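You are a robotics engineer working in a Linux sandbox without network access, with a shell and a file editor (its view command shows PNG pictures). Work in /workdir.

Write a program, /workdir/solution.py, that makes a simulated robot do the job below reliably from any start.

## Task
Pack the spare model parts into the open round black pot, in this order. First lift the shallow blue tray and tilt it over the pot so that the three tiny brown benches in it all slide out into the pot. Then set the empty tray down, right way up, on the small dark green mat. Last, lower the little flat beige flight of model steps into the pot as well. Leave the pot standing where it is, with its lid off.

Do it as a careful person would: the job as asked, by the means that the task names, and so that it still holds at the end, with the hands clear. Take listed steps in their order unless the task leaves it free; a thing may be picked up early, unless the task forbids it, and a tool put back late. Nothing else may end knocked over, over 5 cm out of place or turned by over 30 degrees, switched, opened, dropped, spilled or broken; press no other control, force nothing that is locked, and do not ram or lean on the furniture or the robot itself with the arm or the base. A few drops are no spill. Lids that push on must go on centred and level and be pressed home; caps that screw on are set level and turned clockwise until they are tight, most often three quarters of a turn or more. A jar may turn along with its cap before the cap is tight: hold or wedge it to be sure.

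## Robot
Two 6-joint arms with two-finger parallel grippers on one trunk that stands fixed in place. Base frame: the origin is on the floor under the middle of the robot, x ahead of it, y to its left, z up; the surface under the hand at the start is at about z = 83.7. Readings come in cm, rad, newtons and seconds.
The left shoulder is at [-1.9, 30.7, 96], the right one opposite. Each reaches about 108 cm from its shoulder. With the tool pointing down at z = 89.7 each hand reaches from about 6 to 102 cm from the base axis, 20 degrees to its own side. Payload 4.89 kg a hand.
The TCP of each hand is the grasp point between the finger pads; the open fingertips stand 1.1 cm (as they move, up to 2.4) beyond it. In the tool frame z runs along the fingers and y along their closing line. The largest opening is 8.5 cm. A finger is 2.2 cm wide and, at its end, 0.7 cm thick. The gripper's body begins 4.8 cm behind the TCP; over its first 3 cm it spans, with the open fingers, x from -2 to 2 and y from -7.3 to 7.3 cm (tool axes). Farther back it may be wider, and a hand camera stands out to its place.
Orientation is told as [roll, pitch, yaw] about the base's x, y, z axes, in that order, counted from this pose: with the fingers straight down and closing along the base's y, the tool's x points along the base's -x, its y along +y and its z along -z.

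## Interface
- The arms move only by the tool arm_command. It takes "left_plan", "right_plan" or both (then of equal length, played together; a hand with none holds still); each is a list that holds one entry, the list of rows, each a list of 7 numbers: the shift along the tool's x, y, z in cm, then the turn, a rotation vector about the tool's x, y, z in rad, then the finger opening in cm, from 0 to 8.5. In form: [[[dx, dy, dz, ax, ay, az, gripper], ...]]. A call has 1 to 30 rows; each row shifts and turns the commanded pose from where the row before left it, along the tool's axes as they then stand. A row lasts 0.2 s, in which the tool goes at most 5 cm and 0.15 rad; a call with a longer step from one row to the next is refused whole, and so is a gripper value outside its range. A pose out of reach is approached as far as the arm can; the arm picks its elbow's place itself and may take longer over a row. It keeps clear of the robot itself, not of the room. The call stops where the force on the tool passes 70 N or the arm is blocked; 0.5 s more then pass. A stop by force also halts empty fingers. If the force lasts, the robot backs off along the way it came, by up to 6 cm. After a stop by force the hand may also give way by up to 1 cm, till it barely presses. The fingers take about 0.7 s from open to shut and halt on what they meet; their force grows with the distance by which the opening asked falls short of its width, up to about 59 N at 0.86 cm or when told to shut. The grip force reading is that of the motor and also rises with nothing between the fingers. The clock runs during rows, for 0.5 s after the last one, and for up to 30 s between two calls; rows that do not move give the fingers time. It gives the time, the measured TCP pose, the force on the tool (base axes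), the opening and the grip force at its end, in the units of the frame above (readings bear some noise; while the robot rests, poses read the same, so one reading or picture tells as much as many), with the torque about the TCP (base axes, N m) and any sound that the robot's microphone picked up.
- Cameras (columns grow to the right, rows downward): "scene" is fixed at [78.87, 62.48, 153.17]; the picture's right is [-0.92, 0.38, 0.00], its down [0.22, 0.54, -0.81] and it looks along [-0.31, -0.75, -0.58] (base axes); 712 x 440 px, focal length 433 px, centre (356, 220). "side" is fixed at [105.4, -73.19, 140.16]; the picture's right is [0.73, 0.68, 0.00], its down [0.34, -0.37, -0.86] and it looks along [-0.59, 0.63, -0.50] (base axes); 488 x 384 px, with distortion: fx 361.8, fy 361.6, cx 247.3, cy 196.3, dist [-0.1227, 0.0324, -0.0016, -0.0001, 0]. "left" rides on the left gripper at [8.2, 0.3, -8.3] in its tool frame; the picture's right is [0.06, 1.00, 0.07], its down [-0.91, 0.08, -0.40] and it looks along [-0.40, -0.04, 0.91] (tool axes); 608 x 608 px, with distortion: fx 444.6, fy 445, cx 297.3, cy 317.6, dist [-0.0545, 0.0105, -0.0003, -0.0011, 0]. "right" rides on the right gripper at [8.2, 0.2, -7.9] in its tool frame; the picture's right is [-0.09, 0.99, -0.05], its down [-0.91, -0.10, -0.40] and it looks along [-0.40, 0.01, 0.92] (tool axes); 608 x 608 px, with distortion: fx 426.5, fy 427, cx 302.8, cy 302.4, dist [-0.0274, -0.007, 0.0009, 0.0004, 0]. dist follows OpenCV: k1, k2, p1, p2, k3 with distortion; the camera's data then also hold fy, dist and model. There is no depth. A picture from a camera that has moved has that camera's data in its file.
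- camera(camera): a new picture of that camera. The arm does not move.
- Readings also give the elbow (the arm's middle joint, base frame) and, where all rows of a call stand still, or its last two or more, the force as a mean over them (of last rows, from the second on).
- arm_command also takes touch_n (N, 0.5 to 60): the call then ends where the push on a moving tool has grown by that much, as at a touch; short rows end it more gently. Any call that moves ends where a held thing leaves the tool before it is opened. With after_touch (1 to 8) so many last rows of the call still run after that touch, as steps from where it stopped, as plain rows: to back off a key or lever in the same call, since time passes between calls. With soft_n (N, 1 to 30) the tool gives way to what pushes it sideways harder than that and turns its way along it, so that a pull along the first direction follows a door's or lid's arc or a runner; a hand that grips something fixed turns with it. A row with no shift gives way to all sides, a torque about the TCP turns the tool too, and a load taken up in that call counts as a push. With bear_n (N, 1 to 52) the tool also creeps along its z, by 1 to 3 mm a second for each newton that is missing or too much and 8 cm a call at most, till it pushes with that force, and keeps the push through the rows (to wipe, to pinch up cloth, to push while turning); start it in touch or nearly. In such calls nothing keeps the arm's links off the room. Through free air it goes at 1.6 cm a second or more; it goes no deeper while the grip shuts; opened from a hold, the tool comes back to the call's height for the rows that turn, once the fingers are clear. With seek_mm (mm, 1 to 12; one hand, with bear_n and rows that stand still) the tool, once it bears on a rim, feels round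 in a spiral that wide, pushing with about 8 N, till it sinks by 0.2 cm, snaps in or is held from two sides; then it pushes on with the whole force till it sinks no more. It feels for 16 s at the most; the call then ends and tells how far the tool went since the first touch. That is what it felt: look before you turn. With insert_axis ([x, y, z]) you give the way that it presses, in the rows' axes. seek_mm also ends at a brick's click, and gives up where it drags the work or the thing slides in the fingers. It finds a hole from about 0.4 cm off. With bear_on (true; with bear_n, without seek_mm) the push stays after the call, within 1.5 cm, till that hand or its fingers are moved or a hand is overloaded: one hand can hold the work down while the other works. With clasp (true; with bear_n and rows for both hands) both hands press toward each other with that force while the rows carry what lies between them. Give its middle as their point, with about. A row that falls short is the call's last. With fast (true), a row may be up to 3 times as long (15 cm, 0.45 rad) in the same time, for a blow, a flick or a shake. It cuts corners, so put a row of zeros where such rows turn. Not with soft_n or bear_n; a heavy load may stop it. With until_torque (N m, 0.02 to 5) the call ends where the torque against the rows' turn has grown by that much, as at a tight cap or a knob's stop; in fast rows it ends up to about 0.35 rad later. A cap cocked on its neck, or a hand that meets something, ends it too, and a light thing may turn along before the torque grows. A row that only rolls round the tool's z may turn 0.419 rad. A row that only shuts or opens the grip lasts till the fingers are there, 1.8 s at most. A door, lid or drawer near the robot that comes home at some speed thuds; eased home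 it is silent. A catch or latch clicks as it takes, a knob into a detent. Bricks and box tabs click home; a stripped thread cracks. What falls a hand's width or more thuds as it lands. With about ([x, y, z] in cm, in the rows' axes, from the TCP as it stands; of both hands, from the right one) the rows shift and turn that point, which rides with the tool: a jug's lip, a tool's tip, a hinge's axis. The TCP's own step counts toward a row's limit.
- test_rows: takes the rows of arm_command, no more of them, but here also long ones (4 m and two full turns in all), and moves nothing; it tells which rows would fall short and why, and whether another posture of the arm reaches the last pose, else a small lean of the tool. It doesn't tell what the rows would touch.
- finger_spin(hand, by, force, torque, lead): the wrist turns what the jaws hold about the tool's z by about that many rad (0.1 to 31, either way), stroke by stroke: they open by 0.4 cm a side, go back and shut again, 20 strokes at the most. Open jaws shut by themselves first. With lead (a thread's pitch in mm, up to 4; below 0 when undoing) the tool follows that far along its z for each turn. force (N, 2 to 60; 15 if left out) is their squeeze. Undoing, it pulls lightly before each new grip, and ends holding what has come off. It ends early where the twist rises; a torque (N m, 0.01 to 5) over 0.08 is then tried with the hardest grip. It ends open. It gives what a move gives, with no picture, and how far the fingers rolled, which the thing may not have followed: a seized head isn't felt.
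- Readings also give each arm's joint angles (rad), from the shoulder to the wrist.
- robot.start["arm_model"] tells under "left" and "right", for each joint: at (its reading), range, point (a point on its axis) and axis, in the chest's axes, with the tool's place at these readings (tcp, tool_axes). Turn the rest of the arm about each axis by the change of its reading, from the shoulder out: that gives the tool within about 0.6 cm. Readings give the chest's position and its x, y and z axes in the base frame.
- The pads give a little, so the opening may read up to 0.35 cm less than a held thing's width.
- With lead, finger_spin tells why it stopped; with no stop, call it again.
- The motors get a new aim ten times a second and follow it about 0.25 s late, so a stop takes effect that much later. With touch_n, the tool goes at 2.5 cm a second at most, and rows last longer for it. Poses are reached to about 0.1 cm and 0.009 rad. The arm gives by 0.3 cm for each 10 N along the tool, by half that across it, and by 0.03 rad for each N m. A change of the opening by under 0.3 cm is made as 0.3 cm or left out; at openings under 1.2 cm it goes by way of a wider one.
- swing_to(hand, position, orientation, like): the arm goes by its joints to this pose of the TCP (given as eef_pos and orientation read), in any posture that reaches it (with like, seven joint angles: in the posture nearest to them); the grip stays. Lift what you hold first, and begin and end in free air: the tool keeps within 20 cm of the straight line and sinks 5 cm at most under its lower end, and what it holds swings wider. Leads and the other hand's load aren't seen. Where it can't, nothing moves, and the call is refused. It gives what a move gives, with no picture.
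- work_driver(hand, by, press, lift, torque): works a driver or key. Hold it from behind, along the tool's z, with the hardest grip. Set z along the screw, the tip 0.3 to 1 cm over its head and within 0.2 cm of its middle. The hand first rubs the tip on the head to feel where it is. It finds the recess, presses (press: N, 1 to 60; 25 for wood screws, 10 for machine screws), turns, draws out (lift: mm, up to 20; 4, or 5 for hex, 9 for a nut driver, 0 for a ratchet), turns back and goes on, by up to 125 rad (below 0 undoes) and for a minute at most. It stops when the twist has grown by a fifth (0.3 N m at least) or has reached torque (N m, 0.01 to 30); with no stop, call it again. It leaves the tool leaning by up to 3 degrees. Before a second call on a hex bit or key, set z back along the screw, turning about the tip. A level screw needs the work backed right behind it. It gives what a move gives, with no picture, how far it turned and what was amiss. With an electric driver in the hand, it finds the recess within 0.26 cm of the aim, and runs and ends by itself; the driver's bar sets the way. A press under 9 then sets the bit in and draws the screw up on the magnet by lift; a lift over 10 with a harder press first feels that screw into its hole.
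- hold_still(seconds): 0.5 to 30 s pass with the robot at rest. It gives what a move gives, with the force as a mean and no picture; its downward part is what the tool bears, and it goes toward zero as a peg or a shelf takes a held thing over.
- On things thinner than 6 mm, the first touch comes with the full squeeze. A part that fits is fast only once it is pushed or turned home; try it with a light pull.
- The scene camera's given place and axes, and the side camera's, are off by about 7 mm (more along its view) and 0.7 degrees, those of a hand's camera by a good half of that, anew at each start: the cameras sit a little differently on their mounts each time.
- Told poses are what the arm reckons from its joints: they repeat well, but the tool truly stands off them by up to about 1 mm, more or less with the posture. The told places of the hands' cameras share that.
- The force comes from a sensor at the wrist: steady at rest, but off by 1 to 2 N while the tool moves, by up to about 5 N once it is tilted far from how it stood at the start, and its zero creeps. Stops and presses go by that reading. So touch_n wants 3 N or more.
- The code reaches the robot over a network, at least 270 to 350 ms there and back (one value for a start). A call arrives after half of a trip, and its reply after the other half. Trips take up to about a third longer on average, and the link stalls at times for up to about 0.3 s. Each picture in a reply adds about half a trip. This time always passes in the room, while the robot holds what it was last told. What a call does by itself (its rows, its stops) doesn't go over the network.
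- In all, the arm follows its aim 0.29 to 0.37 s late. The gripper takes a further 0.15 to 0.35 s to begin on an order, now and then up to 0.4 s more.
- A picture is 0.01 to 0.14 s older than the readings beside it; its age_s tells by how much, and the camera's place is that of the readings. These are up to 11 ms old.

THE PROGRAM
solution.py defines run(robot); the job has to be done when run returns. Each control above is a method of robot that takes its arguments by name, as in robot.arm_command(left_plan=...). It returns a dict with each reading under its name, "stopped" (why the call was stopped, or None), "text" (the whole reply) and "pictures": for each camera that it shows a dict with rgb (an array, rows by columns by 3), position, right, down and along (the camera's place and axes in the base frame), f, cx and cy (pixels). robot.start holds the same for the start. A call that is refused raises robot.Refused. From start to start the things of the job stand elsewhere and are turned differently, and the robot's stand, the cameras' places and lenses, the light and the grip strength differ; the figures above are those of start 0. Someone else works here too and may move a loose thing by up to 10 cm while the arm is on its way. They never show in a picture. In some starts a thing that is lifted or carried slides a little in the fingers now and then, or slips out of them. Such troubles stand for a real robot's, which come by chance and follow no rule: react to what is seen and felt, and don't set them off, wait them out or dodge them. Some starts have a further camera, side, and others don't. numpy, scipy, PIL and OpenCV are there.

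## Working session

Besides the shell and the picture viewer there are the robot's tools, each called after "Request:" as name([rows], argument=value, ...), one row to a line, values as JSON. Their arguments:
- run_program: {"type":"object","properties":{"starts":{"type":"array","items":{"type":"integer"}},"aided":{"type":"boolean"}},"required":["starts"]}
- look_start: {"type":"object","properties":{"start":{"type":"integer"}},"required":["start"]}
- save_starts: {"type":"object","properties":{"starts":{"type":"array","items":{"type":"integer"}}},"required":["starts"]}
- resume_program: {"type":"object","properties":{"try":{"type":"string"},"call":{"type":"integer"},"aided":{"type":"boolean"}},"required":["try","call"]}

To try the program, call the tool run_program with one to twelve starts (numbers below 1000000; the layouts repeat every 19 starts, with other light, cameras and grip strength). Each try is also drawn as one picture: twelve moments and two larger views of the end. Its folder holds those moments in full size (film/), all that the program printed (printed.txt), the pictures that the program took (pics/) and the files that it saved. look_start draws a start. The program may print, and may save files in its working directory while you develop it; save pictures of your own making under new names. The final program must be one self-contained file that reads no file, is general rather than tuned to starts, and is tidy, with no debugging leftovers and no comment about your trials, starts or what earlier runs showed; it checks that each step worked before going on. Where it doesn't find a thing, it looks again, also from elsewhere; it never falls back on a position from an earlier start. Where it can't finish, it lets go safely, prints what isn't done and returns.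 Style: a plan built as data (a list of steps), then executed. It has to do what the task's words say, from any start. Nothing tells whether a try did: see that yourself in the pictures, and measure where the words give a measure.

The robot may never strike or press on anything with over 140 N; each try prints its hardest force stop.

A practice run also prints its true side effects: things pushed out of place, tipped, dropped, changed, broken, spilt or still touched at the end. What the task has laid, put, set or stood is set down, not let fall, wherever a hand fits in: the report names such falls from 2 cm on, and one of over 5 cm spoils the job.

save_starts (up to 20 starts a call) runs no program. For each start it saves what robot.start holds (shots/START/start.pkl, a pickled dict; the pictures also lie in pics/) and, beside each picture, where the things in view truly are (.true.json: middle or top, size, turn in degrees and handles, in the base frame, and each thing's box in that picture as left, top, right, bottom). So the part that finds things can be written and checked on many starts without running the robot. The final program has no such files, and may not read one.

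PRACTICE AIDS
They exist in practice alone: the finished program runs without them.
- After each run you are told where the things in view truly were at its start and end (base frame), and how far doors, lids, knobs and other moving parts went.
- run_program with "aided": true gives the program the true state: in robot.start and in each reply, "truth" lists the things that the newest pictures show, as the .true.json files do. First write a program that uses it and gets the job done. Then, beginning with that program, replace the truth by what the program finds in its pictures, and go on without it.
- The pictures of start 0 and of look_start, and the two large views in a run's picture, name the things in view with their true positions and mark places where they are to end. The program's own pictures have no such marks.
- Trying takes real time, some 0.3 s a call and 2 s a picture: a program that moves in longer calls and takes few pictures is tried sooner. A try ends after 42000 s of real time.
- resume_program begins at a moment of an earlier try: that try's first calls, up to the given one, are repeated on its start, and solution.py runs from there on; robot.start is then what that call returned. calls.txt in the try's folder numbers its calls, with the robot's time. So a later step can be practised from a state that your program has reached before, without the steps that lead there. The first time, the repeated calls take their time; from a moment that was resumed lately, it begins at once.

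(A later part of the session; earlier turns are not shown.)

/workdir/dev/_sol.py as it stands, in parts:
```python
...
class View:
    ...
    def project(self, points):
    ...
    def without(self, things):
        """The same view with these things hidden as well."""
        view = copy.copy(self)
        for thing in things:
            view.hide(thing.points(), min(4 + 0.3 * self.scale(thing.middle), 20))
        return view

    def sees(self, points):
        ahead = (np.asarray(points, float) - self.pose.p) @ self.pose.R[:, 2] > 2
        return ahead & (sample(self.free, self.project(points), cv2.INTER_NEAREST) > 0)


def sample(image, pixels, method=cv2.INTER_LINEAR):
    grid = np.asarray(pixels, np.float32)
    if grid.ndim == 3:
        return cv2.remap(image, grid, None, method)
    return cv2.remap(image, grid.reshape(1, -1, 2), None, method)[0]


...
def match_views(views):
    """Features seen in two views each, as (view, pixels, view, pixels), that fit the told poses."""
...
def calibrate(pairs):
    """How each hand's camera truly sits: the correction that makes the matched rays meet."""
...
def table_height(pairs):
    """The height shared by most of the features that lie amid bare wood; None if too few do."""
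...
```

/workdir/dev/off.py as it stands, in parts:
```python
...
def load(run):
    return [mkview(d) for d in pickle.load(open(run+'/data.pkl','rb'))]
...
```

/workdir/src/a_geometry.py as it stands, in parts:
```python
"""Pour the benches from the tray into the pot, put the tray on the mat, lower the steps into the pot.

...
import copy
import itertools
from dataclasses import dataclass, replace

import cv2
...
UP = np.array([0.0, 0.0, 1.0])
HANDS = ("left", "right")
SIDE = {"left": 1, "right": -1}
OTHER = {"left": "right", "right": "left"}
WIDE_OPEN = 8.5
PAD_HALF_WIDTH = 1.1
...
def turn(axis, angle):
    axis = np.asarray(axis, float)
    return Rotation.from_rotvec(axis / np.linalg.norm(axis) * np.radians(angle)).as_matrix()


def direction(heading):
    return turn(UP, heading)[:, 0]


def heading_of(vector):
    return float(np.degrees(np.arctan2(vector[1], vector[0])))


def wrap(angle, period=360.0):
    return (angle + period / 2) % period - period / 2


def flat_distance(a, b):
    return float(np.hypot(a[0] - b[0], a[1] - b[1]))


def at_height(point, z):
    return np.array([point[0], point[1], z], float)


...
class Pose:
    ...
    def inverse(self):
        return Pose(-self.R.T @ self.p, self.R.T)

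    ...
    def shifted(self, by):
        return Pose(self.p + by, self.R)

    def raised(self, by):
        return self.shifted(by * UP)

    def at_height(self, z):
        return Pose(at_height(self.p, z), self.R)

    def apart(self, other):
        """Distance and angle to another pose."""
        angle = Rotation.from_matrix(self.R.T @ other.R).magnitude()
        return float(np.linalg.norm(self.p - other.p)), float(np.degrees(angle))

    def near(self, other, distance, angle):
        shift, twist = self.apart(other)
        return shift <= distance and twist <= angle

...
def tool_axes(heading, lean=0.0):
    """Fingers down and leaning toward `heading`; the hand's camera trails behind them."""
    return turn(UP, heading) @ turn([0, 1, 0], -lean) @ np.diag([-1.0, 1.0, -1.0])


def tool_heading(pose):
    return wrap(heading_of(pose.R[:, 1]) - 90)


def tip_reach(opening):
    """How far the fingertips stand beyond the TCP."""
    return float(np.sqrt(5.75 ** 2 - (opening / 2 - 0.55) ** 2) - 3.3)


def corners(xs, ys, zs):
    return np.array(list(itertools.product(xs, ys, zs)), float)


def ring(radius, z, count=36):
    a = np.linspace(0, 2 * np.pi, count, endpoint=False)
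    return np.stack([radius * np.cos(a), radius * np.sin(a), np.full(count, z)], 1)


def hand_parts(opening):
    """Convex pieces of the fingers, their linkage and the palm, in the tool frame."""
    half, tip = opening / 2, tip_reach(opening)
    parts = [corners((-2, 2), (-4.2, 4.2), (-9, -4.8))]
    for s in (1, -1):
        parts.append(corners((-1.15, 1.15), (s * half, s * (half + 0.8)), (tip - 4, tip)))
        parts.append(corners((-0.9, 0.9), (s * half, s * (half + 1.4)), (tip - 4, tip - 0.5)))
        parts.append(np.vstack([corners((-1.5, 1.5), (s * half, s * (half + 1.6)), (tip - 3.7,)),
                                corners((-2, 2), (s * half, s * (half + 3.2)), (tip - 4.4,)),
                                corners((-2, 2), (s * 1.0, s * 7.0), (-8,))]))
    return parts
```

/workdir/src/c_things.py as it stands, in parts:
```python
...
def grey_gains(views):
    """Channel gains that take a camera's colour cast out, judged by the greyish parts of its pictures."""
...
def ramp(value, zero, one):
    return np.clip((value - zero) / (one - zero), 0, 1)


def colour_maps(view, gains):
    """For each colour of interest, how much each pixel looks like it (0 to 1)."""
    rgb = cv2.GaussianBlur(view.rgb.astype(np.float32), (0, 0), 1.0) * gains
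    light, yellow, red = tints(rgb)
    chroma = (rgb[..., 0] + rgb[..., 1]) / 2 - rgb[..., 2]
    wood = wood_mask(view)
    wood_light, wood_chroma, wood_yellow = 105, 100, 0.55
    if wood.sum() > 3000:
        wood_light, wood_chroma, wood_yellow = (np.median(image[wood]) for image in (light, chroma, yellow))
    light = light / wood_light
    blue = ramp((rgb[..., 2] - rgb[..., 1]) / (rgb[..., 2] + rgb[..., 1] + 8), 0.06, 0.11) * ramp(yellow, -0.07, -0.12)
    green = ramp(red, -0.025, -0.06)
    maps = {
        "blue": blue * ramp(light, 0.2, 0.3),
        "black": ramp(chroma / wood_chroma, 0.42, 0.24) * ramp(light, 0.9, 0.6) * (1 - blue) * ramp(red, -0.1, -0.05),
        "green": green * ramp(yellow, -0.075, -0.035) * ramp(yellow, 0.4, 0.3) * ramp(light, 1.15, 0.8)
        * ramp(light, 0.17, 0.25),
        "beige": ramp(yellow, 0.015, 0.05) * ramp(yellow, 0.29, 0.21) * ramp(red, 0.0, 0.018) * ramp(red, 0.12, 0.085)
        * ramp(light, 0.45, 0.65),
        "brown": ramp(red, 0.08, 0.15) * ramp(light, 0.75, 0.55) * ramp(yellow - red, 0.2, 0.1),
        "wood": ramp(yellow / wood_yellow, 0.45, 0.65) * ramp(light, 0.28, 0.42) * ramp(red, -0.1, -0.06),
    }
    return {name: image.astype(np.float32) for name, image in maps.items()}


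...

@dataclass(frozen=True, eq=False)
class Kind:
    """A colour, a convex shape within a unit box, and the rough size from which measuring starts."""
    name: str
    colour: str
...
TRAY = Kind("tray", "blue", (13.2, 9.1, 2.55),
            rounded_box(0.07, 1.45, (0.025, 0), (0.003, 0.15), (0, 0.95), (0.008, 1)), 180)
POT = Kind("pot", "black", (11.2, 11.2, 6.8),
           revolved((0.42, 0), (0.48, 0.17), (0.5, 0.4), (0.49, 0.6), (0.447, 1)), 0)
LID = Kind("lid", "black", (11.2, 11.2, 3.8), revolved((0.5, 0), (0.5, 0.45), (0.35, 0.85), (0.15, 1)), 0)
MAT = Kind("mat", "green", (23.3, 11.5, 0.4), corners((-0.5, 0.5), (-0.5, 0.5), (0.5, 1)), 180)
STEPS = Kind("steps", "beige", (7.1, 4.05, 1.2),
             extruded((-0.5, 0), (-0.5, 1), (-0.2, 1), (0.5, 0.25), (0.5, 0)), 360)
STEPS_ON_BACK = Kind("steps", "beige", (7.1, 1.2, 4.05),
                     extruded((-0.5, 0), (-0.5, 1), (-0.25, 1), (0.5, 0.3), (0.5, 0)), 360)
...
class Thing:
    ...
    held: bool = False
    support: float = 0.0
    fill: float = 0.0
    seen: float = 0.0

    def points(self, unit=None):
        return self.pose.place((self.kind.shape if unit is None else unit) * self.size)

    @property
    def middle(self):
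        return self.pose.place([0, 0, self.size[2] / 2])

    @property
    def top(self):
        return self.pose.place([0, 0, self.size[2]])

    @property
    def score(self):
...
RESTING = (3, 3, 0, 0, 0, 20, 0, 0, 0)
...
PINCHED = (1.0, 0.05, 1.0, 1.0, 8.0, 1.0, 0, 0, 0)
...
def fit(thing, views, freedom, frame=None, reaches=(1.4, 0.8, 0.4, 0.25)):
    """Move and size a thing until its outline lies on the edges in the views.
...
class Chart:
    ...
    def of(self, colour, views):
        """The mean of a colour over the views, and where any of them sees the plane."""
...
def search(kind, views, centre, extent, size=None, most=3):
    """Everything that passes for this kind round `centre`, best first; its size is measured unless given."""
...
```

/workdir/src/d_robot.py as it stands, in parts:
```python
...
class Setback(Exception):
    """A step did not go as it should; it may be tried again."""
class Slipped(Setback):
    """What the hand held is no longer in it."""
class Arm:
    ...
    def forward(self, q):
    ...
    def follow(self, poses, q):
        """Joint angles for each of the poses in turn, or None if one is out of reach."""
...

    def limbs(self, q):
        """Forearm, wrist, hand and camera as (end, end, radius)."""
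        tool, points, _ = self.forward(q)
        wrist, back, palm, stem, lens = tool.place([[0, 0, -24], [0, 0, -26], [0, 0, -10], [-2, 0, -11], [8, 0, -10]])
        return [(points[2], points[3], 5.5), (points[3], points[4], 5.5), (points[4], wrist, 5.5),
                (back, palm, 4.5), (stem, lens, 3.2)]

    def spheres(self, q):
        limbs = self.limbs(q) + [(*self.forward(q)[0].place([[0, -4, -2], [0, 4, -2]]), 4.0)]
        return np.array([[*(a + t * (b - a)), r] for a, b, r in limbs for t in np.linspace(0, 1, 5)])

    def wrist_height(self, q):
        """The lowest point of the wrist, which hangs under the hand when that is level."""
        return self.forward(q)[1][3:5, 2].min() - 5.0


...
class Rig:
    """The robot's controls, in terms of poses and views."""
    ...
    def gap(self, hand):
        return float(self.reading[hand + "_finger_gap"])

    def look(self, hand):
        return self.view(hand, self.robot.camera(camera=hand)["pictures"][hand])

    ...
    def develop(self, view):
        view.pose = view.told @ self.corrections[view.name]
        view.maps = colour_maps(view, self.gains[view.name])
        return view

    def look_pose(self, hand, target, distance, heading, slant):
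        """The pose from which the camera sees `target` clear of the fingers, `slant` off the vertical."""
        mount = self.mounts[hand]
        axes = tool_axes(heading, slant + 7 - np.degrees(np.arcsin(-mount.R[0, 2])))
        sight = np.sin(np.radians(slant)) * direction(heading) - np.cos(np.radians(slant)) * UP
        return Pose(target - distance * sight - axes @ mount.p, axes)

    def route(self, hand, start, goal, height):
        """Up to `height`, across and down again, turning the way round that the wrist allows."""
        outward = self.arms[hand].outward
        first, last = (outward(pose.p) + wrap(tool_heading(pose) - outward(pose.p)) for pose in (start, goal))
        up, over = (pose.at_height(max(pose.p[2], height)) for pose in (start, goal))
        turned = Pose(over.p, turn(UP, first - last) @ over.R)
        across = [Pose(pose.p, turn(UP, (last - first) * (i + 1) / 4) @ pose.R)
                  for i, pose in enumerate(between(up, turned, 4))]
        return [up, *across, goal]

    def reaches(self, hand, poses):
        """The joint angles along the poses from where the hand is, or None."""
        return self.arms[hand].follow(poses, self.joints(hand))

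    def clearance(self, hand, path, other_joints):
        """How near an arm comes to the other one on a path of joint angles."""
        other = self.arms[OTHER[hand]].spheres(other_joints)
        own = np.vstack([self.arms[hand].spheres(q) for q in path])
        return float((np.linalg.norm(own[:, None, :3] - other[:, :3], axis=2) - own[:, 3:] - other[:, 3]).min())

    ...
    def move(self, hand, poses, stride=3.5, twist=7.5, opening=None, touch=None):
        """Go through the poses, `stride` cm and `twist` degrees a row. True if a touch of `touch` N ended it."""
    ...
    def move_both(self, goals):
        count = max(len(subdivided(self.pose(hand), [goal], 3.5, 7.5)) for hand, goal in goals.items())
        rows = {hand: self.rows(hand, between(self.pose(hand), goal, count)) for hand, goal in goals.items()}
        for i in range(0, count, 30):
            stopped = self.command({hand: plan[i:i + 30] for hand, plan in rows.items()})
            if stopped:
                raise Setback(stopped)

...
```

View /workdir/start0/pics/000_scene.png

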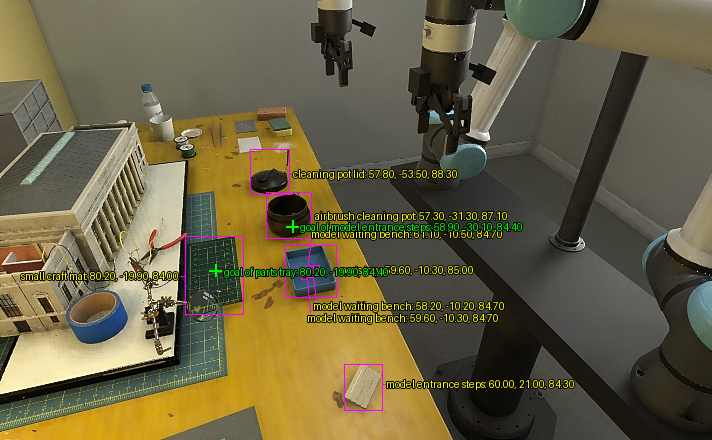

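```bash
cd /workdir && cat > src/e_scene.py <<'EOF'
# --------------------------------------------------------------------------------------- scene

NEEDED = (TRAY, POT, MAT, STEPS)
TRAVEL_HEIGHT = 17.0

# A sweep aims both cameras so far ahead and to the side, from such a distance and from several sides.
SWEEPS = ((66, 21, 40), (58, 42, 46), (50, 20, 46))
SWEEP_SIDES = ((0, 10), (65, 28), (0, 40), (-65, 28))

# Ways of looking at a point: distance, heading (toward the other hand's side), slant off the vertical.
FROM_NEAR = ((25, 0, 16), (28, 40, 25), (36, 40, 40))
FROM_ABOVE = ((40, 30, 14), (42, 60, 24), (46, 70, 42))
FROM_ASIDE = ((44, 70, 40), (50, 70, 45), (50, 40, 50), (60, 70, 55))
FROM_BEHIND = ((42, -10, 35), (50, 20, 45))


class Scene:
    """What the robot has seen of the table and the things on it, and how it moves about to see more."""

    def __init__(self, rig):
        self.rig = rig
        self.things = {}
        self.table = min(rig.pose(hand).p[2] for hand in HANDS) - 36
        self.measured = False

    def resting(self, but=None):
        return [thing for kind, thing in self.things.items() if kind is not but and not thing.held]

    def room(self, points, but):
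        """How near the points come to the other things on the table."""
        return min((thing.distance(points).min() for thing in self.resting(but)), default=np.inf)

    def rest(self, hand):
        """Take an empty hand out of the way, back beside its own shoulder."""
        rig = self.rig
        goal = Pose(at_height(rig.arms[hand].points[0] + [34, 0, 0], self.table + 36), tool_axes(0))
        rig.move(hand, rig.route(hand, rig.pose(hand), goal, self.table + TRAVEL_HEIGHT))

    def make_way(self, hand, path):
        if self.rig.clearance(hand, path) < 1.5:
            self.rest(OTHER[hand])

    def travel(self, hand, goal, height=TRAVEL_HEIGHT, **how):
        rig = self.rig
        poses = rig.route(hand, rig.pose(hand), goal, self.table + height)
        path = rig.reaches(hand, poses)
        if path is None:
            raise Setback(f"the {hand} hand cannot get there")
        self.make_way(hand, path)
        rig.move(hand, poses, **how)

    def look_at(self, hand, target, ways):
        """A picture of the target in the first of the ways that is open to the hand, else from where it is."""
        rig = self.rig
        for distance, heading, slant in ways:
            goal = rig.look_pose(hand, target, distance, -SIDE[hand] * heading, slant)
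            if rig.pose(hand).near(goal, 2.0, 5.0):
                break
            poses = rig.route(hand, rig.pose(hand), goal, self.table + TRAVEL_HEIGHT)
            path = rig.reaches(hand, poses)
            if path is not None and rig.clearance(hand, path) > min(2.0, rig.clearance(hand, path[:1]) - 0.5):
                rig.move(hand, poses, opening=WIDE_OPEN)
                break
        return rig.look(hand)

    def sweep(self, hands, ahead, aside, distance):
        rig, views = self.rig, []
        targets = {hand: np.array([ahead, SIDE[hand] * aside, self.table]) for hand in hands}
        if len(hands) == 1 or self.measured:
            for hand, target in targets.items():
                views += [self.look_at(hand, target, [(distance, *side)]) for side in SWEEP_SIDES]
                self.rest(hand)
            return views
        for side in SWEEP_SIDES:
            goals = {hand: rig.look_pose(hand, target, distance, *side) for hand, target in targets.items()}
            rig.move_both({hand: goal if rig.reaches(hand, [goal]) else rig.pose(hand) for hand, goal in goals.items()})
            views += [rig.look(hand) for hand in hands]
        return views

    def measure(self, views):
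        """Calibrate the cameras and find the table's height from these views."""
        rig, pairs = self.rig, match_views(views)
        rig.corrections = calibrate(pairs)
        rig.gains = {hand: grey_gains([view for view in views if view.name == hand]) for hand in HANDS}
        for view in views:
            rig.develop(view)
        table = table_height(pairs)
        if table is not None:
            self.table, self.measured = table, True

    def matches(self, kind, views, centre, extent):
        """What the views show that could be this thing, in any of the postures that it can lie in."""
        known = self.things.get(kind)
        found = []
        for posture in POSTURES.get(kind, (kind,)):
            found += search(posture, views, centre, extent, known.size if known and known.kind is posture else None)
        return sorted(found, key=lambda thing: -thing.score)

    def survey(self, hands):
        """Look the table over with the free hands until all that is needed has been found."""
        views = [] if self.measured else list(self.rig.first_views)
        missing, best = [kind for kind in (*NEEDED, LID) if kind not in self.things], {}
        for sweep in SWEEPS:
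            views += self.sweep(hands, *sweep)
            if not self.measured:
                self.measure(views)
            if self.measured:
                found = {kind: self.matches(kind, views, np.array([66, 0, self.table]), (40, 72)) for kind in missing}
                best = {kind: things[0] for kind, things in found.items() if things}
                if all(kind is LID or kind in best and best[kind].score > 0.55 for kind in missing):
                    break
        self.things.update(best)
        lost = [kind.name for kind in NEEDED if kind not in self.things]
        if lost:
            raise Setback("not found: " + ", ".join(lost))

    def unhidden(self, kind, views):
        """The views without what stands in front of a thing."""
        thing = self.things[kind]
        others = [other for other in self.things.values() if other is not thing and other.kind is not MAT]

        def depth(view, of):
            return np.linalg.norm(of.middle - view.pose.p)

        return [view.without([other for other in others if kind is MAT or depth(view, other) < depth(view, thing)])
                for view in views]

    def update(self, kind, views):
        """Bring a resting thing's place up to date from the views. False if they do not show it."""
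        old = self.things[kind]
        views = self.unhidden(kind, views)
        best = fit(old, views, RESTING)
        if not best.sure or best.support < 0.75:
            centre = at_height(old.pose.p, self.table)
            best = max([best, *self.matches(kind, views, centre, (22, 22))], key=lambda thing: thing.sure * thing.score)
        if best.sure:
            self.things[kind] = best
        return best.sure

    def find(self, kind, hand, views):
        """Where a resting thing is now; if the views do not show it, `hand` looks again from elsewhere."""
        looks = iter((FROM_ABOVE, FROM_ASIDE, FROM_BEHIND))
        while not self.update(kind, views):
            ways = next(looks, None)
            if ways is None:
                del self.things[kind]
                raise Setback(f"the {kind.name} is no longer to be seen there")
            views = [*views, self.look_at(hand, self.things[kind].middle, ways)]
        return self.things[kind]


EOF
cat > src/f_job.py <<'EOF'
# ------------------------------------------------------------------------------------ handling

TRAY_FLOOR, TRAY_WALL = 0.4, 0.3
POT_FLOOR, POT_MOUTH, POT_RIM = 0.45, 0.417, 0.43
PINCH_OPENING = 2.0
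STEPS_PLAY = 1.4
DEEPEST_IN_POT = 1.5
PADS = Pose(np.array([0.0, 0.0, 1.5]), np.eye(3))


def pinches(tray, hand):
    """Tool poses with the fingers astride the tray's end wall and a corner of them on its floor.

    The hand leans forward, so that rolling the wrist can later turn the tray past the upright.
    """
    heading = wrap(tray.pose.yaw + 90 + 30 * SIDE[hand], 180) - 30 * SIDE[hand]
    for lean, along in itertools.product((46, 41, 35, 25), (-0.8, 1.0)):
        corner = turn(UP, heading) @ [along, SIDE[hand] * (tray.size[0] - TRAY_WALL) / 2, TRAY_FLOOR]
        axes = tool_axes(heading, lean)
        yield Pose(tray.pose.p + corner - axes @ [PAD_HALF_WIDTH, 0, tip_reach(PINCH_OPENING)], axes)


def straddles(steps, outward):
    """Upright tool poses with a finger on the table at each long side of the steps, near their far end."""
    nearest = outward + wrap(steps.pose.yaw - outward, 180)
    for heading in (nearest, nearest + 180):
        tips = steps.pose.p + (steps.size[0] / 2 - 1.15) * direction(heading)
        yield Pose(tips + tip_reach(steps.size[1] + STEPS_PLAY) * UP, tool_axes(heading))


def pouring(tray, grip, pot, heading, tilt):
    """The tool pose that tips the tray toward its far corner, which stays low over the pot's middle."""
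    tool = grip.inverse()
    away = np.array([-np.sign(tool.p[0]), np.sign(tool.R[1, 2]), 0])
    lip = away * (tray.size / 2 - 0.4) + tray.size[2] * UP
    downhill = away * direction(np.interp(tilt, (70, 105), (28, 52)))
    tipped = turn(np.cross(UP, downhill), tilt)
    swing = turn(UP, heading - heading_of(tipped @ tool.R[:, 2]))
    pose = Pose(pot.top - swing @ (downhill + tipped @ lip), swing @ tipped)
    rim = pot.points(ring(POT_RIM, 1))
    height = 6.0
    while height > 0 and replace(tray, pose=pose.raised(height - 0.1)).distance(rim).min() > 1.2:
        height -= 0.1
    return pose.raised(height) @ tool


def lowered(steps, grip, pot, heading):
    """The tool pose, leaning as little as will do, that puts the steps' free end on the pot's floor."""
    body = grip.place(steps.kind.shape * steps.size)
    depth = pot.size[2] - POT_FLOOR - DEEPEST_IN_POT
    axes = next(axes for axes in (tool_axes(heading, lean) for lean in range(20, 37))
                if (body @ axes[2]).min() < -depth or axes[2, 2] > -np.cos(np.radians(35.5)))
    outline = np.vstack([body, *finger_ends(steps.size[1] + 0.4)]) @ axes.T
    centre, _ = cv2.minEnclosingCircle(outline[:, :2].astype(np.float32))
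    return Pose(pot.pose.p + POT_FLOOR * UP - at_height(centre, outline[:, 2].min()), axes)


def benches_in(tray, views):
    """Whether the views show anything brown in the tray; None if they show too little of its floor."""
    x, y = np.mgrid[-0.45:0.45:60j, -0.43:0.43:40j]
    floor = tray.points(np.stack([x, y, np.full_like(x, 0.3)], -1))
    cell = 0.9 * 0.86 * tray.size[0] * tray.size[1] / x.size
    shown = [view.sees(floor) for view in views]
    brown = max(((sample(view.maps["brown"], view.project(floor)) > 0.4) & seen).sum() for view, seen in zip(views, shown))
    if brown * cell > 0.5:
        return True
    return False if np.any(shown, 0).mean() > 0.6 else None


def lies_on(thing, mat):
    local = mat.pose.inverse().place(thing.points())
    return bool(np.all(np.abs(local[:, :2]) < mat.size[:2] / 2 + 0.4))


class Job:
    """The steps of the job. Each one checks its own outcome and raises Setback if that is not as it should be."""
    FULL_TILT, CHECK_TILT = 127.5, 75.0

    def __init__(self, robot):
        self.rig = Rig(robot)
        self.scene = Scene(self.rig)
        self.things = self.scene.things
        self.hand = self.load = self.grip = self.free_place = None
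        self.attempt = 0
        self.poured = self.tray_on_mat = self.steps_in_pot = self.inspected = False

    # ---- what the hand holds

    def take(self, hand, kind):
        self.hand, self.load = hand, kind
        grip = self.rig.pose(hand).inverse() @ self.things[kind].pose
        self.grip = Pose(grip.p, turn(grip.R[:, 2], -wrap(heading_of(grip.R[1]), 90)).T @ grip.R)

    def held(self):
        """The load where the hand now has it."""
        self.things[self.load] = replace(self.things[self.load], pose=self.rig.pose(self.hand) @ self.grip, held=True)
        return self.things[self.load]

    def release(self, z):
        """Note that the load has left the hand and lies under it at this height."""
        thing = self.held()
        self.things[self.load] = replace(thing, pose=Pose(at_height(thing.middle, z), turn(UP, thing.pose.yaw)), held=False)
        self.load = None

    def feel_load(self):
        if self.rig.gap(self.hand) < self.rig.opening[self.hand] + (0.1 if self.load is TRAY else 0.3):
            raise Slipped("the fingers have closed on nothing")

    def check_load(self, *others):
        """See how the load sits in the fingers; gives the holding hand's picture and the others."""
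        self.feel_load()
        views = [self.rig.look(self.hand), *others]
        tool = self.rig.pose(self.hand)
        thing = fit(self.held(), self.scene.unhidden(self.load, views), PINCHED, tool @ PADS)
        if thing.sure:
            self.grip = tool.inverse() @ thing.pose
            self.held()
        return views

    def watch(self, target, ways=FROM_ASIDE):
        return self.scene.look_at(OTHER[self.hand], target, ways)

    def carry_height(self, *axes):
        """The height of the TCP over the table at which the load, turned in any of these ways, clears the pot."""
        body = self.grip.place(self.things[self.load].kind.shape * self.things[self.load].size)
        pot_height = self.things[POT].size[2] if POT in self.things else 1.2 * POT.size[2]
        return pot_height + 3.0 - min((body @ R[2]).min() for R in axes)

    def carry(self, goal):
        """Bring the load straight over the goal; gives the pose there."""
        height = self.carry_height(self.rig.pose(self.hand).R, goal.R)
        over = goal.at_height(self.scene.table + height)
        self.scene.travel(self.hand, over, height, stride=2.2, twist=5.0)
        self.feel_load()
        return over

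    def set_down(self, place):
        """Lower the load to this pose until it touches, let go of it and draw back."""
        rig, hand = self.rig, self.hand
        goal = place @ self.grip.inverse()
        rig.move(hand, [goal.at_height(rig.pose(hand).p[2]), goal.raised(2.5)], stride=1.5)
        touched = rig.move(hand, [goal.raised(-1.0)], stride=0.2, touch=3.5)
        self.feel_load()
        if not touched or rig.pose(hand).p[2] > goal.p[2] + 0.9:
            raise Setback(f"the {self.load.name} did not come to rest where it should")
        self.release(place.p[2])
        rig.grip(hand, rig.gap(hand) + 1.35)
        here = rig.pose(hand)
        back = here.shifted(-6 * direction(tool_heading(here))).at_height(self.scene.table + TRAVEL_HEIGHT)
        rig.move(hand, [here.raised(4.5), back], stride=1.5)

    def put_aside(self):
        """Set the load down on the bare table, where the tray first stood."""
        tool = self.grip.inverse()
        level = turn(UP, -tool_heading(tool))
        place = Pose(self.free_place, level)
        self.carry(place @ tool)
        self.set_down(place)

    # ---- reaching for things

    def choose(self, hand, kind, grasps, opening):
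        """The first grasp within reach that leaves room to the other things, else the one that leaves most."""
        rig, points = self.rig, hand_points(opening)
        reached = [pose for pose in grasps
                   if rig.reaches(hand, rig.route(hand, rig.pose(hand), pose, self.scene.table + TRAVEL_HEIGHT))]
        return max(reached, key=lambda pose: min(self.scene.room(pose.place(points), kind), 0.4), default=None)

    def approach(self, hand, kind, grasps, opening, hover):
        """Hover over a grasp until the thing is still seen under it, then feel down to it. Gives the grasp."""
        rig, scene = self.rig, self.scene
        thing = scene.find(kind, hand, [scene.look_at(hand, self.things[kind].middle, FROM_NEAR)])
        for _ in range(4):
            grasp = self.choose(hand, kind, grasps(thing), opening(thing))
            if grasp is None:
                raise Setback(f"the {kind.name} is out of the {hand} hand's reach")
            if not rig.pose(hand).near(grasp.raised(hover), 0.6, 4.0):
                scene.travel(hand, grasp.raised(hover), 13.0, opening=opening(thing), stride=2.5)
                thing = scene.find(kind, hand, [rig.look(each) for each in HANDS])
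                continue
            rig.move(hand, [grasp.raised(hover - 0.5), grasp.raised(-0.8)], stride=0.25, touch=3.5)
            if abs(rig.pose(hand).p[2] - grasp.p[2]) > 0.65:
                raise Setback(f"the fingers did not come down beside the {kind.name} as they should")
            return grasp
        raise Setback(f"the {kind.name} does not stay put")

    # ---- the tray

    def pour_path(self, hand, start, grip, headings):
        """Tilts with their tool poses and joint angles for the first heading at which the arm can pour.

        Where the wrist would come near the table, the tray is held higher by that much.
        """
        rig, arm, table = self.rig, self.rig.arms[hand], self.scene.table
        tray, pot = self.things[TRAY], self.things[POT]
        tilts = np.arange(0, self.FULL_TILT + 1, 7.5)
        for heading in headings:
            poses = [pouring(tray, grip, pot, heading, tilt) for tilt in tilts]
            lead = rig.route(hand, start, poses[0], table + 12) if start else []
            joints = arm.follow(lead + poses, rig.joints(hand)) if start else arm.follow_around(poses, rig.joints(hand))
            if joints is None:
                continue
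            joints = joints[len(lead):]
            lifts = np.array([max(0.0, table + 1.8 - arm.wrist_height(q)) for q in joints])
            if lifts[tilts <= 120].max() < 3.0:
                return heading, tilts, [pose.raised(lift) for pose, lift in zip(poses, lifts)], joints
        return None

    def pour_headings(self, hand):
        outward = self.rig.arms[hand].outward(self.things[POT].middle)
        return [outward + SIDE[hand] * offset for offset in (15, 0, 30, -15, 45, -30)]

    def tray_hand(self):
        """The hand on the side away from the pot, unless only the other one can do the pouring."""
        tray = self.things[TRAY]
        hands = sorted(HANDS, key=lambda hand: SIDE[hand] * (self.things[POT].middle[1] - tray.middle[1]))
        for hand in hands:
            grasp = self.choose(hand, TRAY, pinches(tray, hand), PINCH_OPENING)
            if grasp and self.pour_path(hand, self.rig.pose(hand), grasp.inverse() @ tray.pose, self.pour_headings(hand)):
                return hand
        raise Setback("neither arm can bring the tray over the pot")

    def lift_tray(self):
        rig = self.rig
        hand = self.hand = self.tray_hand()
        self.scene.update(TRAY, [self.watch(self.things[TRAY].top + 3 * UP)])
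        self.approach(hand, TRAY, lambda tray: pinches(tray, hand), lambda tray: PINCH_OPENING, 3.5)
        if self.free_place is None:
            self.free_place = self.things[TRAY].pose.p
        rig.move(hand, [rig.pose(hand).raised(0.15)])
        if not 0.12 < rig.grip(hand, 0) < 0.8:
            raise Setback("the fingers did not close on the tray's wall")
        self.take(hand, TRAY)
        self.tray_on_mat = False
        here = rig.pose(hand)
        rig.move(hand, [here.at_height(self.scene.table + self.carry_height(here.R))], stride=1.5)
        self.check_load(rig.look(OTHER[hand]))
        self.check_bite()

    def check_bite(self):
        """Put the tray down for a new grip if the fingers have little of its wall left between them."""
        corner = self.grip.inverse().place([PAD_HALF_WIDTH, 0, tip_reach(TRAY_WALL)])
        if self.things[TRAY].size[2] - corner[2] < 0.9:
            self.put_aside()
            raise Setback("the tray had slid too far in the fingers")

    def aim_pour(self, tilt, headings):
        """Look at the pot and the tray, and bring the tray, tipped this far, to its place over the pot."""
        rig, hand = self.rig, self.hand
        for _ in range(4):
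            views = self.check_load(self.watch(self.things[POT].top + 2 * UP))
            self.scene.find(POT, OTHER[hand], views[1:])
            path = self.pour_path(hand, None if tilt else rig.pose(hand), self.grip, headings or self.pour_headings(hand))
            if path is None:
                return None
            _, tilts, poses, joints = path
            goal, here = poses[np.searchsorted(tilts, tilt)], rig.pose(hand)
            if flat_distance(here.p, goal.p) < 1.5 and here.apart(goal)[1] < 12:
                self.scene.make_way(hand, joints)
                rig.move(hand, [goal], stride=1.5, twist=4.0)
                return path
            self.watch(self.things[POT].top + 2 * UP)
            if tilt:
                rig.move(hand, [here.raised(4), goal.raised(4)], stride=1.5, twist=4.0)
            else:
                self.carry(goal)
        raise Setback("the pot does not stay put")

    def level_tray(self):
        """Turn a tipped tray level again, high enough for it to clear everything."""
        rig, here = self.rig, self.rig.pose(self.hand)
        if self.held().pose.tilt > 25:
            tool = self.grip.inverse()
            level = turn(UP, heading_of(here.R[:, 2]) - heading_of(tool.R[:, 2])) @ tool.R
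            high = here.at_height(self.scene.table + 27)
            rig.move(self.hand, [high, Pose(high.p, level)], stride=2.0, twist=5.0)

    def pour(self):
        rig, hand = self.rig, self.hand
        headings = None
        for first, last in ((0, self.CHECK_TILT), (self.CHECK_TILT, self.FULL_TILT)):
            path = self.aim_pour(first, headings)
            if path is None:
                self.level_tray()
                if not first:
                    self.put_aside()
                raise Setback("the arm cannot pour from here")
            heading, tilts, poses, _ = path
            headings = [heading]
            rig.move(hand, [pose for tilt, pose in zip(tilts, poses) if first < tilt <= last], stride=1.5, twist=3.5)
        if self.attempt > 1:
            rig.move(hand, [poses[-1].raised(1.5), poses[-1]] * 4)
        rig.grip(hand, 0, rows=3)
        rig.move(hand, [pose.raised(0.8) for pose in poses[::-1]] + [poses[0].raised(2.0)], stride=2.5, twist=6.0)
        views = self.check_load(self.watch(self.held().middle, FROM_ABOVE))
        if benches_in(self.held(), views[1:]):
            raise Setback("a bench is still in the tray")
        self.poured = True

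    def place_on_mat(self):
        mat, tool = self.things[MAT], self.grip.inverse()
        heading = wrap(mat.pose.yaw + 90 + 30 * SIDE[self.hand], 180) - 30 * SIDE[self.hand]
        return Pose(at_height(mat.middle, self.scene.table + MAT.size[2]), turn(UP, heading - tool_heading(tool)))

    def set_tray_on_mat(self):
        hand = self.hand
        self.check_bite()
        self.carry((self.place_on_mat() @ self.grip.inverse()).shifted(-7 * direction(0)))
        self.scene.find(MAT, OTHER[hand], self.check_load(self.watch(self.things[MAT].top + 3 * UP)))
        self.set_down(self.place_on_mat())
        self.check_tray(hand, [self.rig.look(OTHER[hand])])

    def check_tray(self, hand, views):
        views = [self.scene.look_at(hand, self.things[TRAY].middle, FROM_NEAR_MAT), *views]
        tray = self.scene.find(TRAY, hand, views)
        self.poured = not benches_in(tray, views[:1])
        self.tray_on_mat = self.poured and lies_on(tray, self.things[MAT])
        if not self.tray_on_mat:
            raise Setback("the tray does not lie empty on the mat")

    # ---- the steps

    def into_pot(self, hand, grip):
        """The tool pose that has the steps on the pot's floor, at the first heading within reach; or None."""
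        rig, pot = self.rig, self.things[POT]
        for offset in (8, -10, 25):
            goal = lowered(self.things[STEPS], grip, pot, rig.arms[hand].outward(pot.middle) + SIDE[hand] * offset)
            if rig.reaches(hand, rig.route(hand, rig.pose(hand), goal, self.scene.table + TRAVEL_HEIGHT)):
                return goal
        return None

    def steps_hand(self):
        """The nearest hand that reaches both the steps and the pot, else the nearest that reaches the steps."""
        steps, arms = self.things[STEPS], self.rig.arms
        grasps = {hand: self.choose(hand, STEPS, straddles(steps, arms[hand].outward(steps.middle)), WIDE_OPEN)
                  for hand in sorted(HANDS, key=lambda hand: flat_distance(arms[hand].points[0], steps.middle))}
        hands = [hand for hand, grasp in grasps.items() if grasp]
        if not hands:
            raise Setback("the steps are out of reach")
        return next((hand for hand in hands if self.into_pot(hand, grasps[hand].inverse() @ steps.pose)), hands[0])

    def lift_steps(self):
        rig, scene = self.rig, self.scene
        hand = self.hand = self.steps_hand()
        self.approach(hand, STEPS, lambda steps: straddles(steps, rig.arms[hand].outward(steps.middle)),
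                      lambda steps: steps.size[1] + STEPS_PLAY, self.things[STEPS].size[2] + 1.2)
        before = self.things[STEPS]
        if not scene.update(STEPS, [rig.look(hand)]) or flat_distance(before.middle, self.things[STEPS].middle) > 0.8:
            raise Setback("the steps are no longer between the fingers")
        width = before.size[1]
        rig.move(hand, [rig.pose(hand).raised(tip_reach(width) - tip_reach(width + STEPS_PLAY))])
        if abs(rig.grip(hand, width - 0.8) - width) > 0.45:
            raise Setback("the fingers did not close on the steps")
        self.take(hand, STEPS)
        here = rig.pose(hand)
        rig.move(hand, [here.raised(3.0)], stride=1.0)
        self.check_load()

    def lower_steps(self):
        rig, hand = self.rig, self.hand
        self.scene.find(POT, OTHER[hand], [self.watch(self.things[POT].top + 2 * UP)])
        for _ in range(4):
            goal = self.into_pot(hand, self.grip)
            if goal is None:
                self.put_aside()
                raise Setback("the pot is out of this arm's reach")
            if flat_distance(rig.pose(hand).p, goal.p) < 1.5 and rig.pose(hand).apart(goal)[1] < 12:
                break
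            self.watch(self.things[POT].top + 2 * UP)
            self.carry(goal)
            self.scene.find(POT, OTHER[hand], self.check_load(rig.look(OTHER[hand])))
        else:
            raise Setback("the pot does not stay put")
        rig.move(hand, [goal.raised(self.things[POT].size[2] + 0.8)], stride=1.0, twist=4.0)
        rig.move(hand, [goal.raised(-0.8)], stride=0.35, touch=5.0)
        self.feel_load()
        if self.held().middle[2] - self.scene.table - POT_FLOOR > (2.9 if self.attempt < 3 else 4.5):
            rig.move(hand, [goal.raised(self.things[POT].size[2] + 2.5)], stride=1.0)
            raise Setback("the steps met something before the pot's floor")
        self.release(self.scene.table + POT_FLOOR)
        self.steps_in_pot = True
        rig.grip(hand, rig.gap(hand) + 0.45, rows=4)
        here = rig.pose(hand)
        rig.move(hand, [here.raised(5.0)], stride=0.6)
        rig.move(hand, [here.at_height(self.scene.table + TRAVEL_HEIGHT)], stride=2.0)

    # ---- beginning, end and setbacks

    def survey(self):
        self.scene.survey([hand for hand in HANDS if not (self.load and hand == self.hand)])

    def inspect(self):
        scene, hand = self.scene, self.hand
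        scene.rest(hand)
        scene.look_at(OTHER[hand], self.things[POT].middle, FROM_NEAR_MAT)
        scene.rest(OTHER[hand])
        self.inspected = True

    def recover(self, setback):
        """Get into a state from which the plan can go on."""
        rig, hand = self.rig, self.hand
        if self.load and isinstance(setback, Slipped):
            self.release(self.scene.table)
        if self.load is TRAY:
            self.level_tray()
        if hand:
            here = rig.pose(hand)
            if not self.load:
                rig.grip(hand, max(rig.gap(hand) + 0.5, PINCH_OPENING))
            rig.move(hand, [here.at_height(max(here.p[2], self.scene.table + 14))], stride=1.5)

    def give_up(self):
        if self.load:
            self.put_aside()
        for hand in HANDS:
            self.scene.rest(hand)


# ---------------------------------------------------------------------------------------- plan

@dataclass(frozen=True)
class Step:
    name: str
    act: object
    done: object
    attempts: int


PLAN = [
    Step("find the things", Job.survey, lambda job: all(kind in job.things for kind in NEEDED), 4),
    Step("lift the tray", Job.lift_tray, lambda job: job.load is TRAY or job.tray_on_mat, 7),
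    Step("pour the benches into the pot", Job.pour, lambda job: job.poured, 5),
    Step("set the tray on the mat", Job.set_tray_on_mat, lambda job: job.tray_on_mat, 5),
    Step("lift the steps", Job.lift_steps, lambda job: job.load is STEPS or job.steps_in_pot, 7),
    Step("lower the steps into the pot", Job.lower_steps, lambda job: job.steps_in_pot, 6),
    Step("check the result and draw back", Job.inspect, lambda job: job.inspected, 3),
]


def execute(plan, job):
    """Keep doing the first step that is not done, so that a lost grip leads back to taking hold again."""
    attempts = dict.fromkeys(plan, 0)
    while step := next((step for step in plan if not step.done(job)), None):
        if attempts[step] == step.attempts:
            return False
        attempts[step] += 1
        job.attempt = attempts[step]
        try:
            step.act(job)
        except Setback as setback:
            print(f"{step.name}: {setback}")
            with suppress(Setback):
                job.recover(setback)
    return True


def run(robot):
    job = Job(robot)
    if execute(PLAN, job):
        print("done")
        return
    undone = [step.name for step in PLAN if not step.done(job)]
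    with suppress(Setback):
        job.give_up()
    print("not done: " + "; ".join(undone))
EOF
python3 - <<'EOF'
import re
p='/workdir/src/a_geometry.py'; s=open(p).read()
s=s.replace("import itertools\n","import itertools\nfrom contextlib import suppress\n")
old=s[s.index("def hand_parts"):]
new='''def finger_ends(opening):
    """The pads and what backs them, as convex pieces in the tool frame."""
    half, tip = opening / 2, tip_reach(opening)
    return [corners((-width, width), (s * half, s * (half + thickness)), (tip - 4, tip - short))
            for s in (1, -1) for width, thickness, short in ((1.15, 0.8, 0), (0.9, 1.4, 0.5))]


def hand_parts(opening):
    """Convex pieces of the fingers, their linkage and the palm, in the tool frame."""
    half, tip = opening / 2, tip_reach(opening)
    linkages = [np.vstack([corners((-1.5, 1.5), (s * half, s * (half + 1.6)), (tip - 3.7,)),
                           corners((-2, 2), (s * half, s * (half + 3.2)), (tip - 4.4,)),
                           corners((-2, 2), (s * 1.0, s * 7.0), (-8,))]) for s in (1, -1)]
    return [*finger_ends(opening), *linkages, corners((-2, 2), (-4.2, 4.2), (-9, -4.8))]


def hand_points(opening):
    """Points spread through the hand and its camera."""
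    parts = [*hand_parts(opening), corners((6.7, 10.2), (-2.2, 2.2), (-11.5, -8.2))]
    return np.array([a + t * (b - a) for part in parts for a, b in itertools.permutations(part, 2) for t in (0, 0.35)])


'''
s=s.replace(old,new); open(p,'w').write(s)

p='/workdir/src/c_things.py'; s=open(p).read()
s=s.replace('''

@dataclass(frozen=True, eq=False)
class Thing:''','''POSTURES = {STEPS: (STEPS, STEPS_ON_BACK)}


@dataclass(frozen=True, eq=False)
class Thing:''')
s=s.replace('''    @property
    def middle(self):''','''    def distance(self, points):
        """From points to the box, or for a round thing the cylinder, that holds it; below 0 inside."""
        beyond = np.abs(self.pose.inverse().place(points) - self.size[2] / 2 * UP)
        if not self.kind.symmetry:
            beyond[:, 0], beyond[:, 1] = np.hypot(beyond[:, 0], beyond[:, 1]), 0
        beyond -= self.size / 2
        return np.linalg.norm(np.maximum(beyond, 0), axis=1) + np.minimum(beyond.max(1), 0)

    @property
    def middle(self):''')
s=s.replace('ramp(red, 0.08, 0.15) * ramp(light, 0.75, 0.55)','ramp(red, 0.05, 0.11) * ramp(light, 0.75, 0.55)')
open(p,'w').write(s)

p='/workdir/src/d_robot.py'; s=open(p).read()
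s=s.replace('''    def clearance(self, hand, path, other_joints):
        """How near an arm comes to the other one on a path of joint angles."""
        other = self.arms[OTHER[hand]].spheres(other_joints)''','''    def clearance(self, hand, path):
        """How near an arm comes to the other one on a path of joint angles."""
        other = self.arms[OTHER[hand]].spheres(self.joints(OTHER[hand]))''')
s=s.replace('''    def limbs(self, q):''','''    def follow_around(self, poses, q):
        """The same for an arm that stands somewhere along the poses."""
        tool = self.forward(q)[0]
        nearest = int(np.argmin([tool.apart(pose)[1] for pose in poses]))
        back = self.follow(poses[nearest::-1], q)
        return back and self.follow(poses, back[-1])

    def limbs(self, q):''')
open(p,'w').write(s)
p='/workdir/src/e_scene.py'; s=open(p).read()
s=s.replace("FROM_ABOVE = (","FROM_NEAR_MAT = ((30, 0, 14), (32, 30, 24), (38, 40, 40))\nFROM_ABOVE = (",1)
open(p,'w').write(s)
EOF
cat > dev/tail.py <<'EOF'


# ---- DEV ONLY
import sys as _sys, pickle as _pickle, time as _time, traceback as _tb
np.set_printoptions(precision=2, suppress=True, linewidth=200)
_LOG = []
def _log(*a): _LOG.append(' '.join(str(x) for x in a))
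def _th(t): return '%s p%s yaw %.1f tilt %.1f size%s sup %.2f fill %.2f seen %.2f' % (t.kind.name, t.middle, t.pose.yaw, t.pose.tilt, t.size, t.support, t.fill, t.seen)
class _Rec:
    def __init__(s, r):
        s.r = r; s.start = r.start; s.Refused = r.Refused; s.n = 0; s.calls = [('start', None, s.strip(r.start))]
    def strip(s, o):
        o = dict(o); o['pictures'] = {k: {a: b for a, b in p.items() if a != 'rgb'} for k, p in o.get('pictures', {}).items()}; return o
    def camera(s, **k):
        o = s.r.camera(**k); s.n += 1; s.calls.append(('camera', k, s.strip(o))); _log('   [%d] pic' % s.n, k['camera']); return o
    def arm_command(s, **k):
        o = s.r.arm_command(**k); s.n += 1; s.calls.append(('arm', k, s.strip(o)))
        for h in HANDS:
            if h + '_plan' in k:
                _log('   [%d] t%.0f' % (s.n, o['t']), h, len(k[h + '_plan'][0]), np.array(o[h + '_eef_pos']), np.degrees(o[h + '_orientation']).round(0), 'F', np.array(o[h + '_wrist_force']), 'gap', o[h + '_finger_gap'], (o['stopped'] or '')[-45:], [l for l in o['text'].split('\n') if not l.startswith(('left', 'right', 't:', 'chest', 'stopped'))] or '')
        return o
def _wrap(owner, name, show):
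    f = getattr(owner, name) if owner else globals()[name]
    def g(*a, **k):
        r = f(*a, **k); m = show(r, *a, **k)
        if m: _log(m)
        return r
    if owner: setattr(owner, name, g)
    else: globals()[name] = g
_wrap(Scene, 'update', lambda r, s, kind, views: ' update %s %s' % (r, _th(s.things[kind])))
_wrap(Scene, 'survey', lambda r, s, *a: ' table %.2f\n  ' % s.table + '\n  '.join(_th(t) for t in s.things.values()))
_wrap(Scene, 'rest', lambda r, s, h: ' rest ' + h)
_wrap(None, 'fit', lambda r, t, v, fr, *a, **k: fr is PINCHED and ' held moved %s %.1fdeg %s' % (r.middle - t.middle, r.pose.apart(t.pose)[1], _th(r)))
_wrap(None, 'benches_in', lambda r, *a: ' benches_in %s' % r)
_run = run
def run(robot):
    import builtins
    rec = _Rec(robot); t0 = _time.process_time()
    globals()['print'] = lambda *a: (builtins.print(*a), _log('PRINT', *a))
    for i, st in enumerate(PLAN):
        PLAN[i] = replace(st, act=(lambda st: lambda job: (_log('==', st.name), st.act(job)))(st))
    try: _run(rec)
    except Exception: _log(_tb.format_exc()); raise
    finally:
        _log('cpu', _time.process_time() - t0)
        open('log.txt', 'w').write('\n'.join(_LOG) + '\n'); _pickle.dump(rec.calls, open('calls.pkl', 'wb'))
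EOF
cat > dev/build.py <<'EOF'
import glob,sys
src=''.join(open(f).read() for f in sorted(glob.glob('/workdir/src/*.py')))
if 'final' not in sys.argv:
    src+=open('/workdir/dev/tail.py').read()
    for f in sys.argv[1:]: src+=open(f).read()
open('/workdir/solution.py','w').write(src)
compile(src,'solution.py','exec'); print(len(src.split('\n')),'lines')
EOF
python3 dev/build.py; python3 -m pyflakes solution.py 2>&1 | head; python3 --version
```

```text
1444 lines
python3.13: No module named pyflakes
Python 3.13.15
```

```bash
cd /workdir && python3 - <<'EOF'
p='/workdir/src/e_scene.py'; s=open(p).read()
old=s[s.index("    def look_at("):s.index("    def sweep(")]
new='''    def aim(self, hand, target, ways):
        """Point a hand's camera at the target in the first of the ways that is open to it, if any is."""
        rig = self.rig
        for distance, heading, slant in ways:
            goal = rig.look_pose(hand, target, distance, -SIDE[hand] * heading, slant)
            if rig.pose(hand).near(goal, 2.0, 5.0):
                return
            poses = rig.route(hand, goal, self.table + TRAVEL_HEIGHT)
            path = rig.reaches(hand, poses)
            if path and rig.clearance(hand, path) > min(2.0, rig.clearance(hand, path[:1]) - 0.5):
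                rig.move(hand, poses, opening=WIDE_OPEN)
                return

    def look_at(self, hand, target, ways):
        self.aim(hand, target, ways)
        return self.rig.look(hand)

'''
s=s.replace(old,new).replace("rig.route(hand, rig.pose(hand), ","rig.route(hand, ")
open(p,'w').write(s)

p='/workdir/src/d_robot.py'; s=open(p).read()
s=s.replace("def route(self, hand, start, goal, height):","def route(self, hand, goal, height):").replace("        outward = self.arms[hand].outward\n","        start, outward = self.pose(hand), self.arms[hand].outward\n")
open(p,'w').write(s)

p='/workdir/src/f_job.py'; s=open(p).read()
s=s.replace("rig.route(hand, rig.pose(hand), ","rig.route(hand, ")
old=s[s.index("def benches_in"):s.index("def lies_on")]
new='''def benches_in(tray, view):
    """Whether the view shows anything brown on the tray's floor."""
    x, y = np.mgrid[-0.45:0.45:60j, -0.43:0.43:40j]
    floor = tray.points(np.stack([x, y, np.full_like(x, 0.3)], -1))
    brown = view.sees(floor) & (sample(view.maps["brown"], view.project(floor)) > 0.4)
    return bool(brown.mean() > 0.005)


'''
s=s.replace(old,new)
s=s.replace("benches_in(self.held(), views[1:])","benches_in(self.held(), views[1])").replace("benches_in(tray, views[:1])","benches_in(tray, views[0])")
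s=s.replace('''        grip = self.rig.pose(hand).inverse() @ self.things[kind].pose
        self.grip = Pose(grip.p, turn(grip.R[:, 2], -wrap(heading_of(grip.R[1]), 90)).T @ grip.R)
''','''        self.grip = self.rig.pose(hand).inverse() @ self.things[kind].pose
''')
s=s.replace("        width = before.size[1]\n","        self.things[STEPS], width = before, before.size[1]\n")
s=s.replace('''    def pour_path(self, hand, start, grip, headings):''','''    def pour_path(self, hand, grip, headings, tipped=False):''')
s=s.replace('''            lead = rig.route(hand, start, poses[0], table + 12) if start else []
            joints = arm.follow(lead + poses, rig.joints(hand)) if start else arm.follow_around(poses, rig.joints(hand))
            if joints is None:
                continue
''','''            lead = poses[np.searchsorted(tilts, self.CHECK_TILT)::-1] if tipped else rig.route(hand, poses[0], table + 12)
            joints = rig.reaches(hand, lead + poses)
            if joints is None:
                continue
''')
s=s.replace("self.pour_path(hand, self.rig.pose(hand), grasp.inverse()","self.pour_path(hand, grasp.inverse()")
s=s.replace("self.pour_path(hand, None if tilt else rig.pose(hand), self.grip, headings or self.pour_headings(hand))","self.pour_path(hand, self.grip, headings or self.pour_headings(hand), tilt > 0)")
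s=s.replace("            self.watch(self.things[POT].top + 2 * UP)\n","            self.scene.aim(OTHER[hand], self.things[POT].top + 2 * UP, FROM_ASIDE)\n")
s=s.replace('''        self.scene.find(POT, OTHER[hand], [self.watch(self.things[POT].top + 2 * UP)])
        for _ in range(4):
            goal = self.into_pot''','''        self.scene.find(POT, OTHER[hand], [self.watch(self.things[POT].top + 2 * UP)])
        if flat_distance(rig.pose(hand).p, self.things[POT].middle) > flat_distance(self.free_place, self.things[POT].middle):
            self.carry(Pose(self.free_place, tool_axes(rig.arms[hand].outward(self.free_place))))
        for _ in range(4):
            goal = self.into_pot''')
open(p,'w').write(s)
p='/workdir/src/d_robot.py'; s=open(p).read()
s=s.replace(s[s.index("    def follow_around"):s.index("    def limbs")],"")
open(p,'w').write(s)
EOF
python3 dev/build.py
```

```text
1437 lines
```

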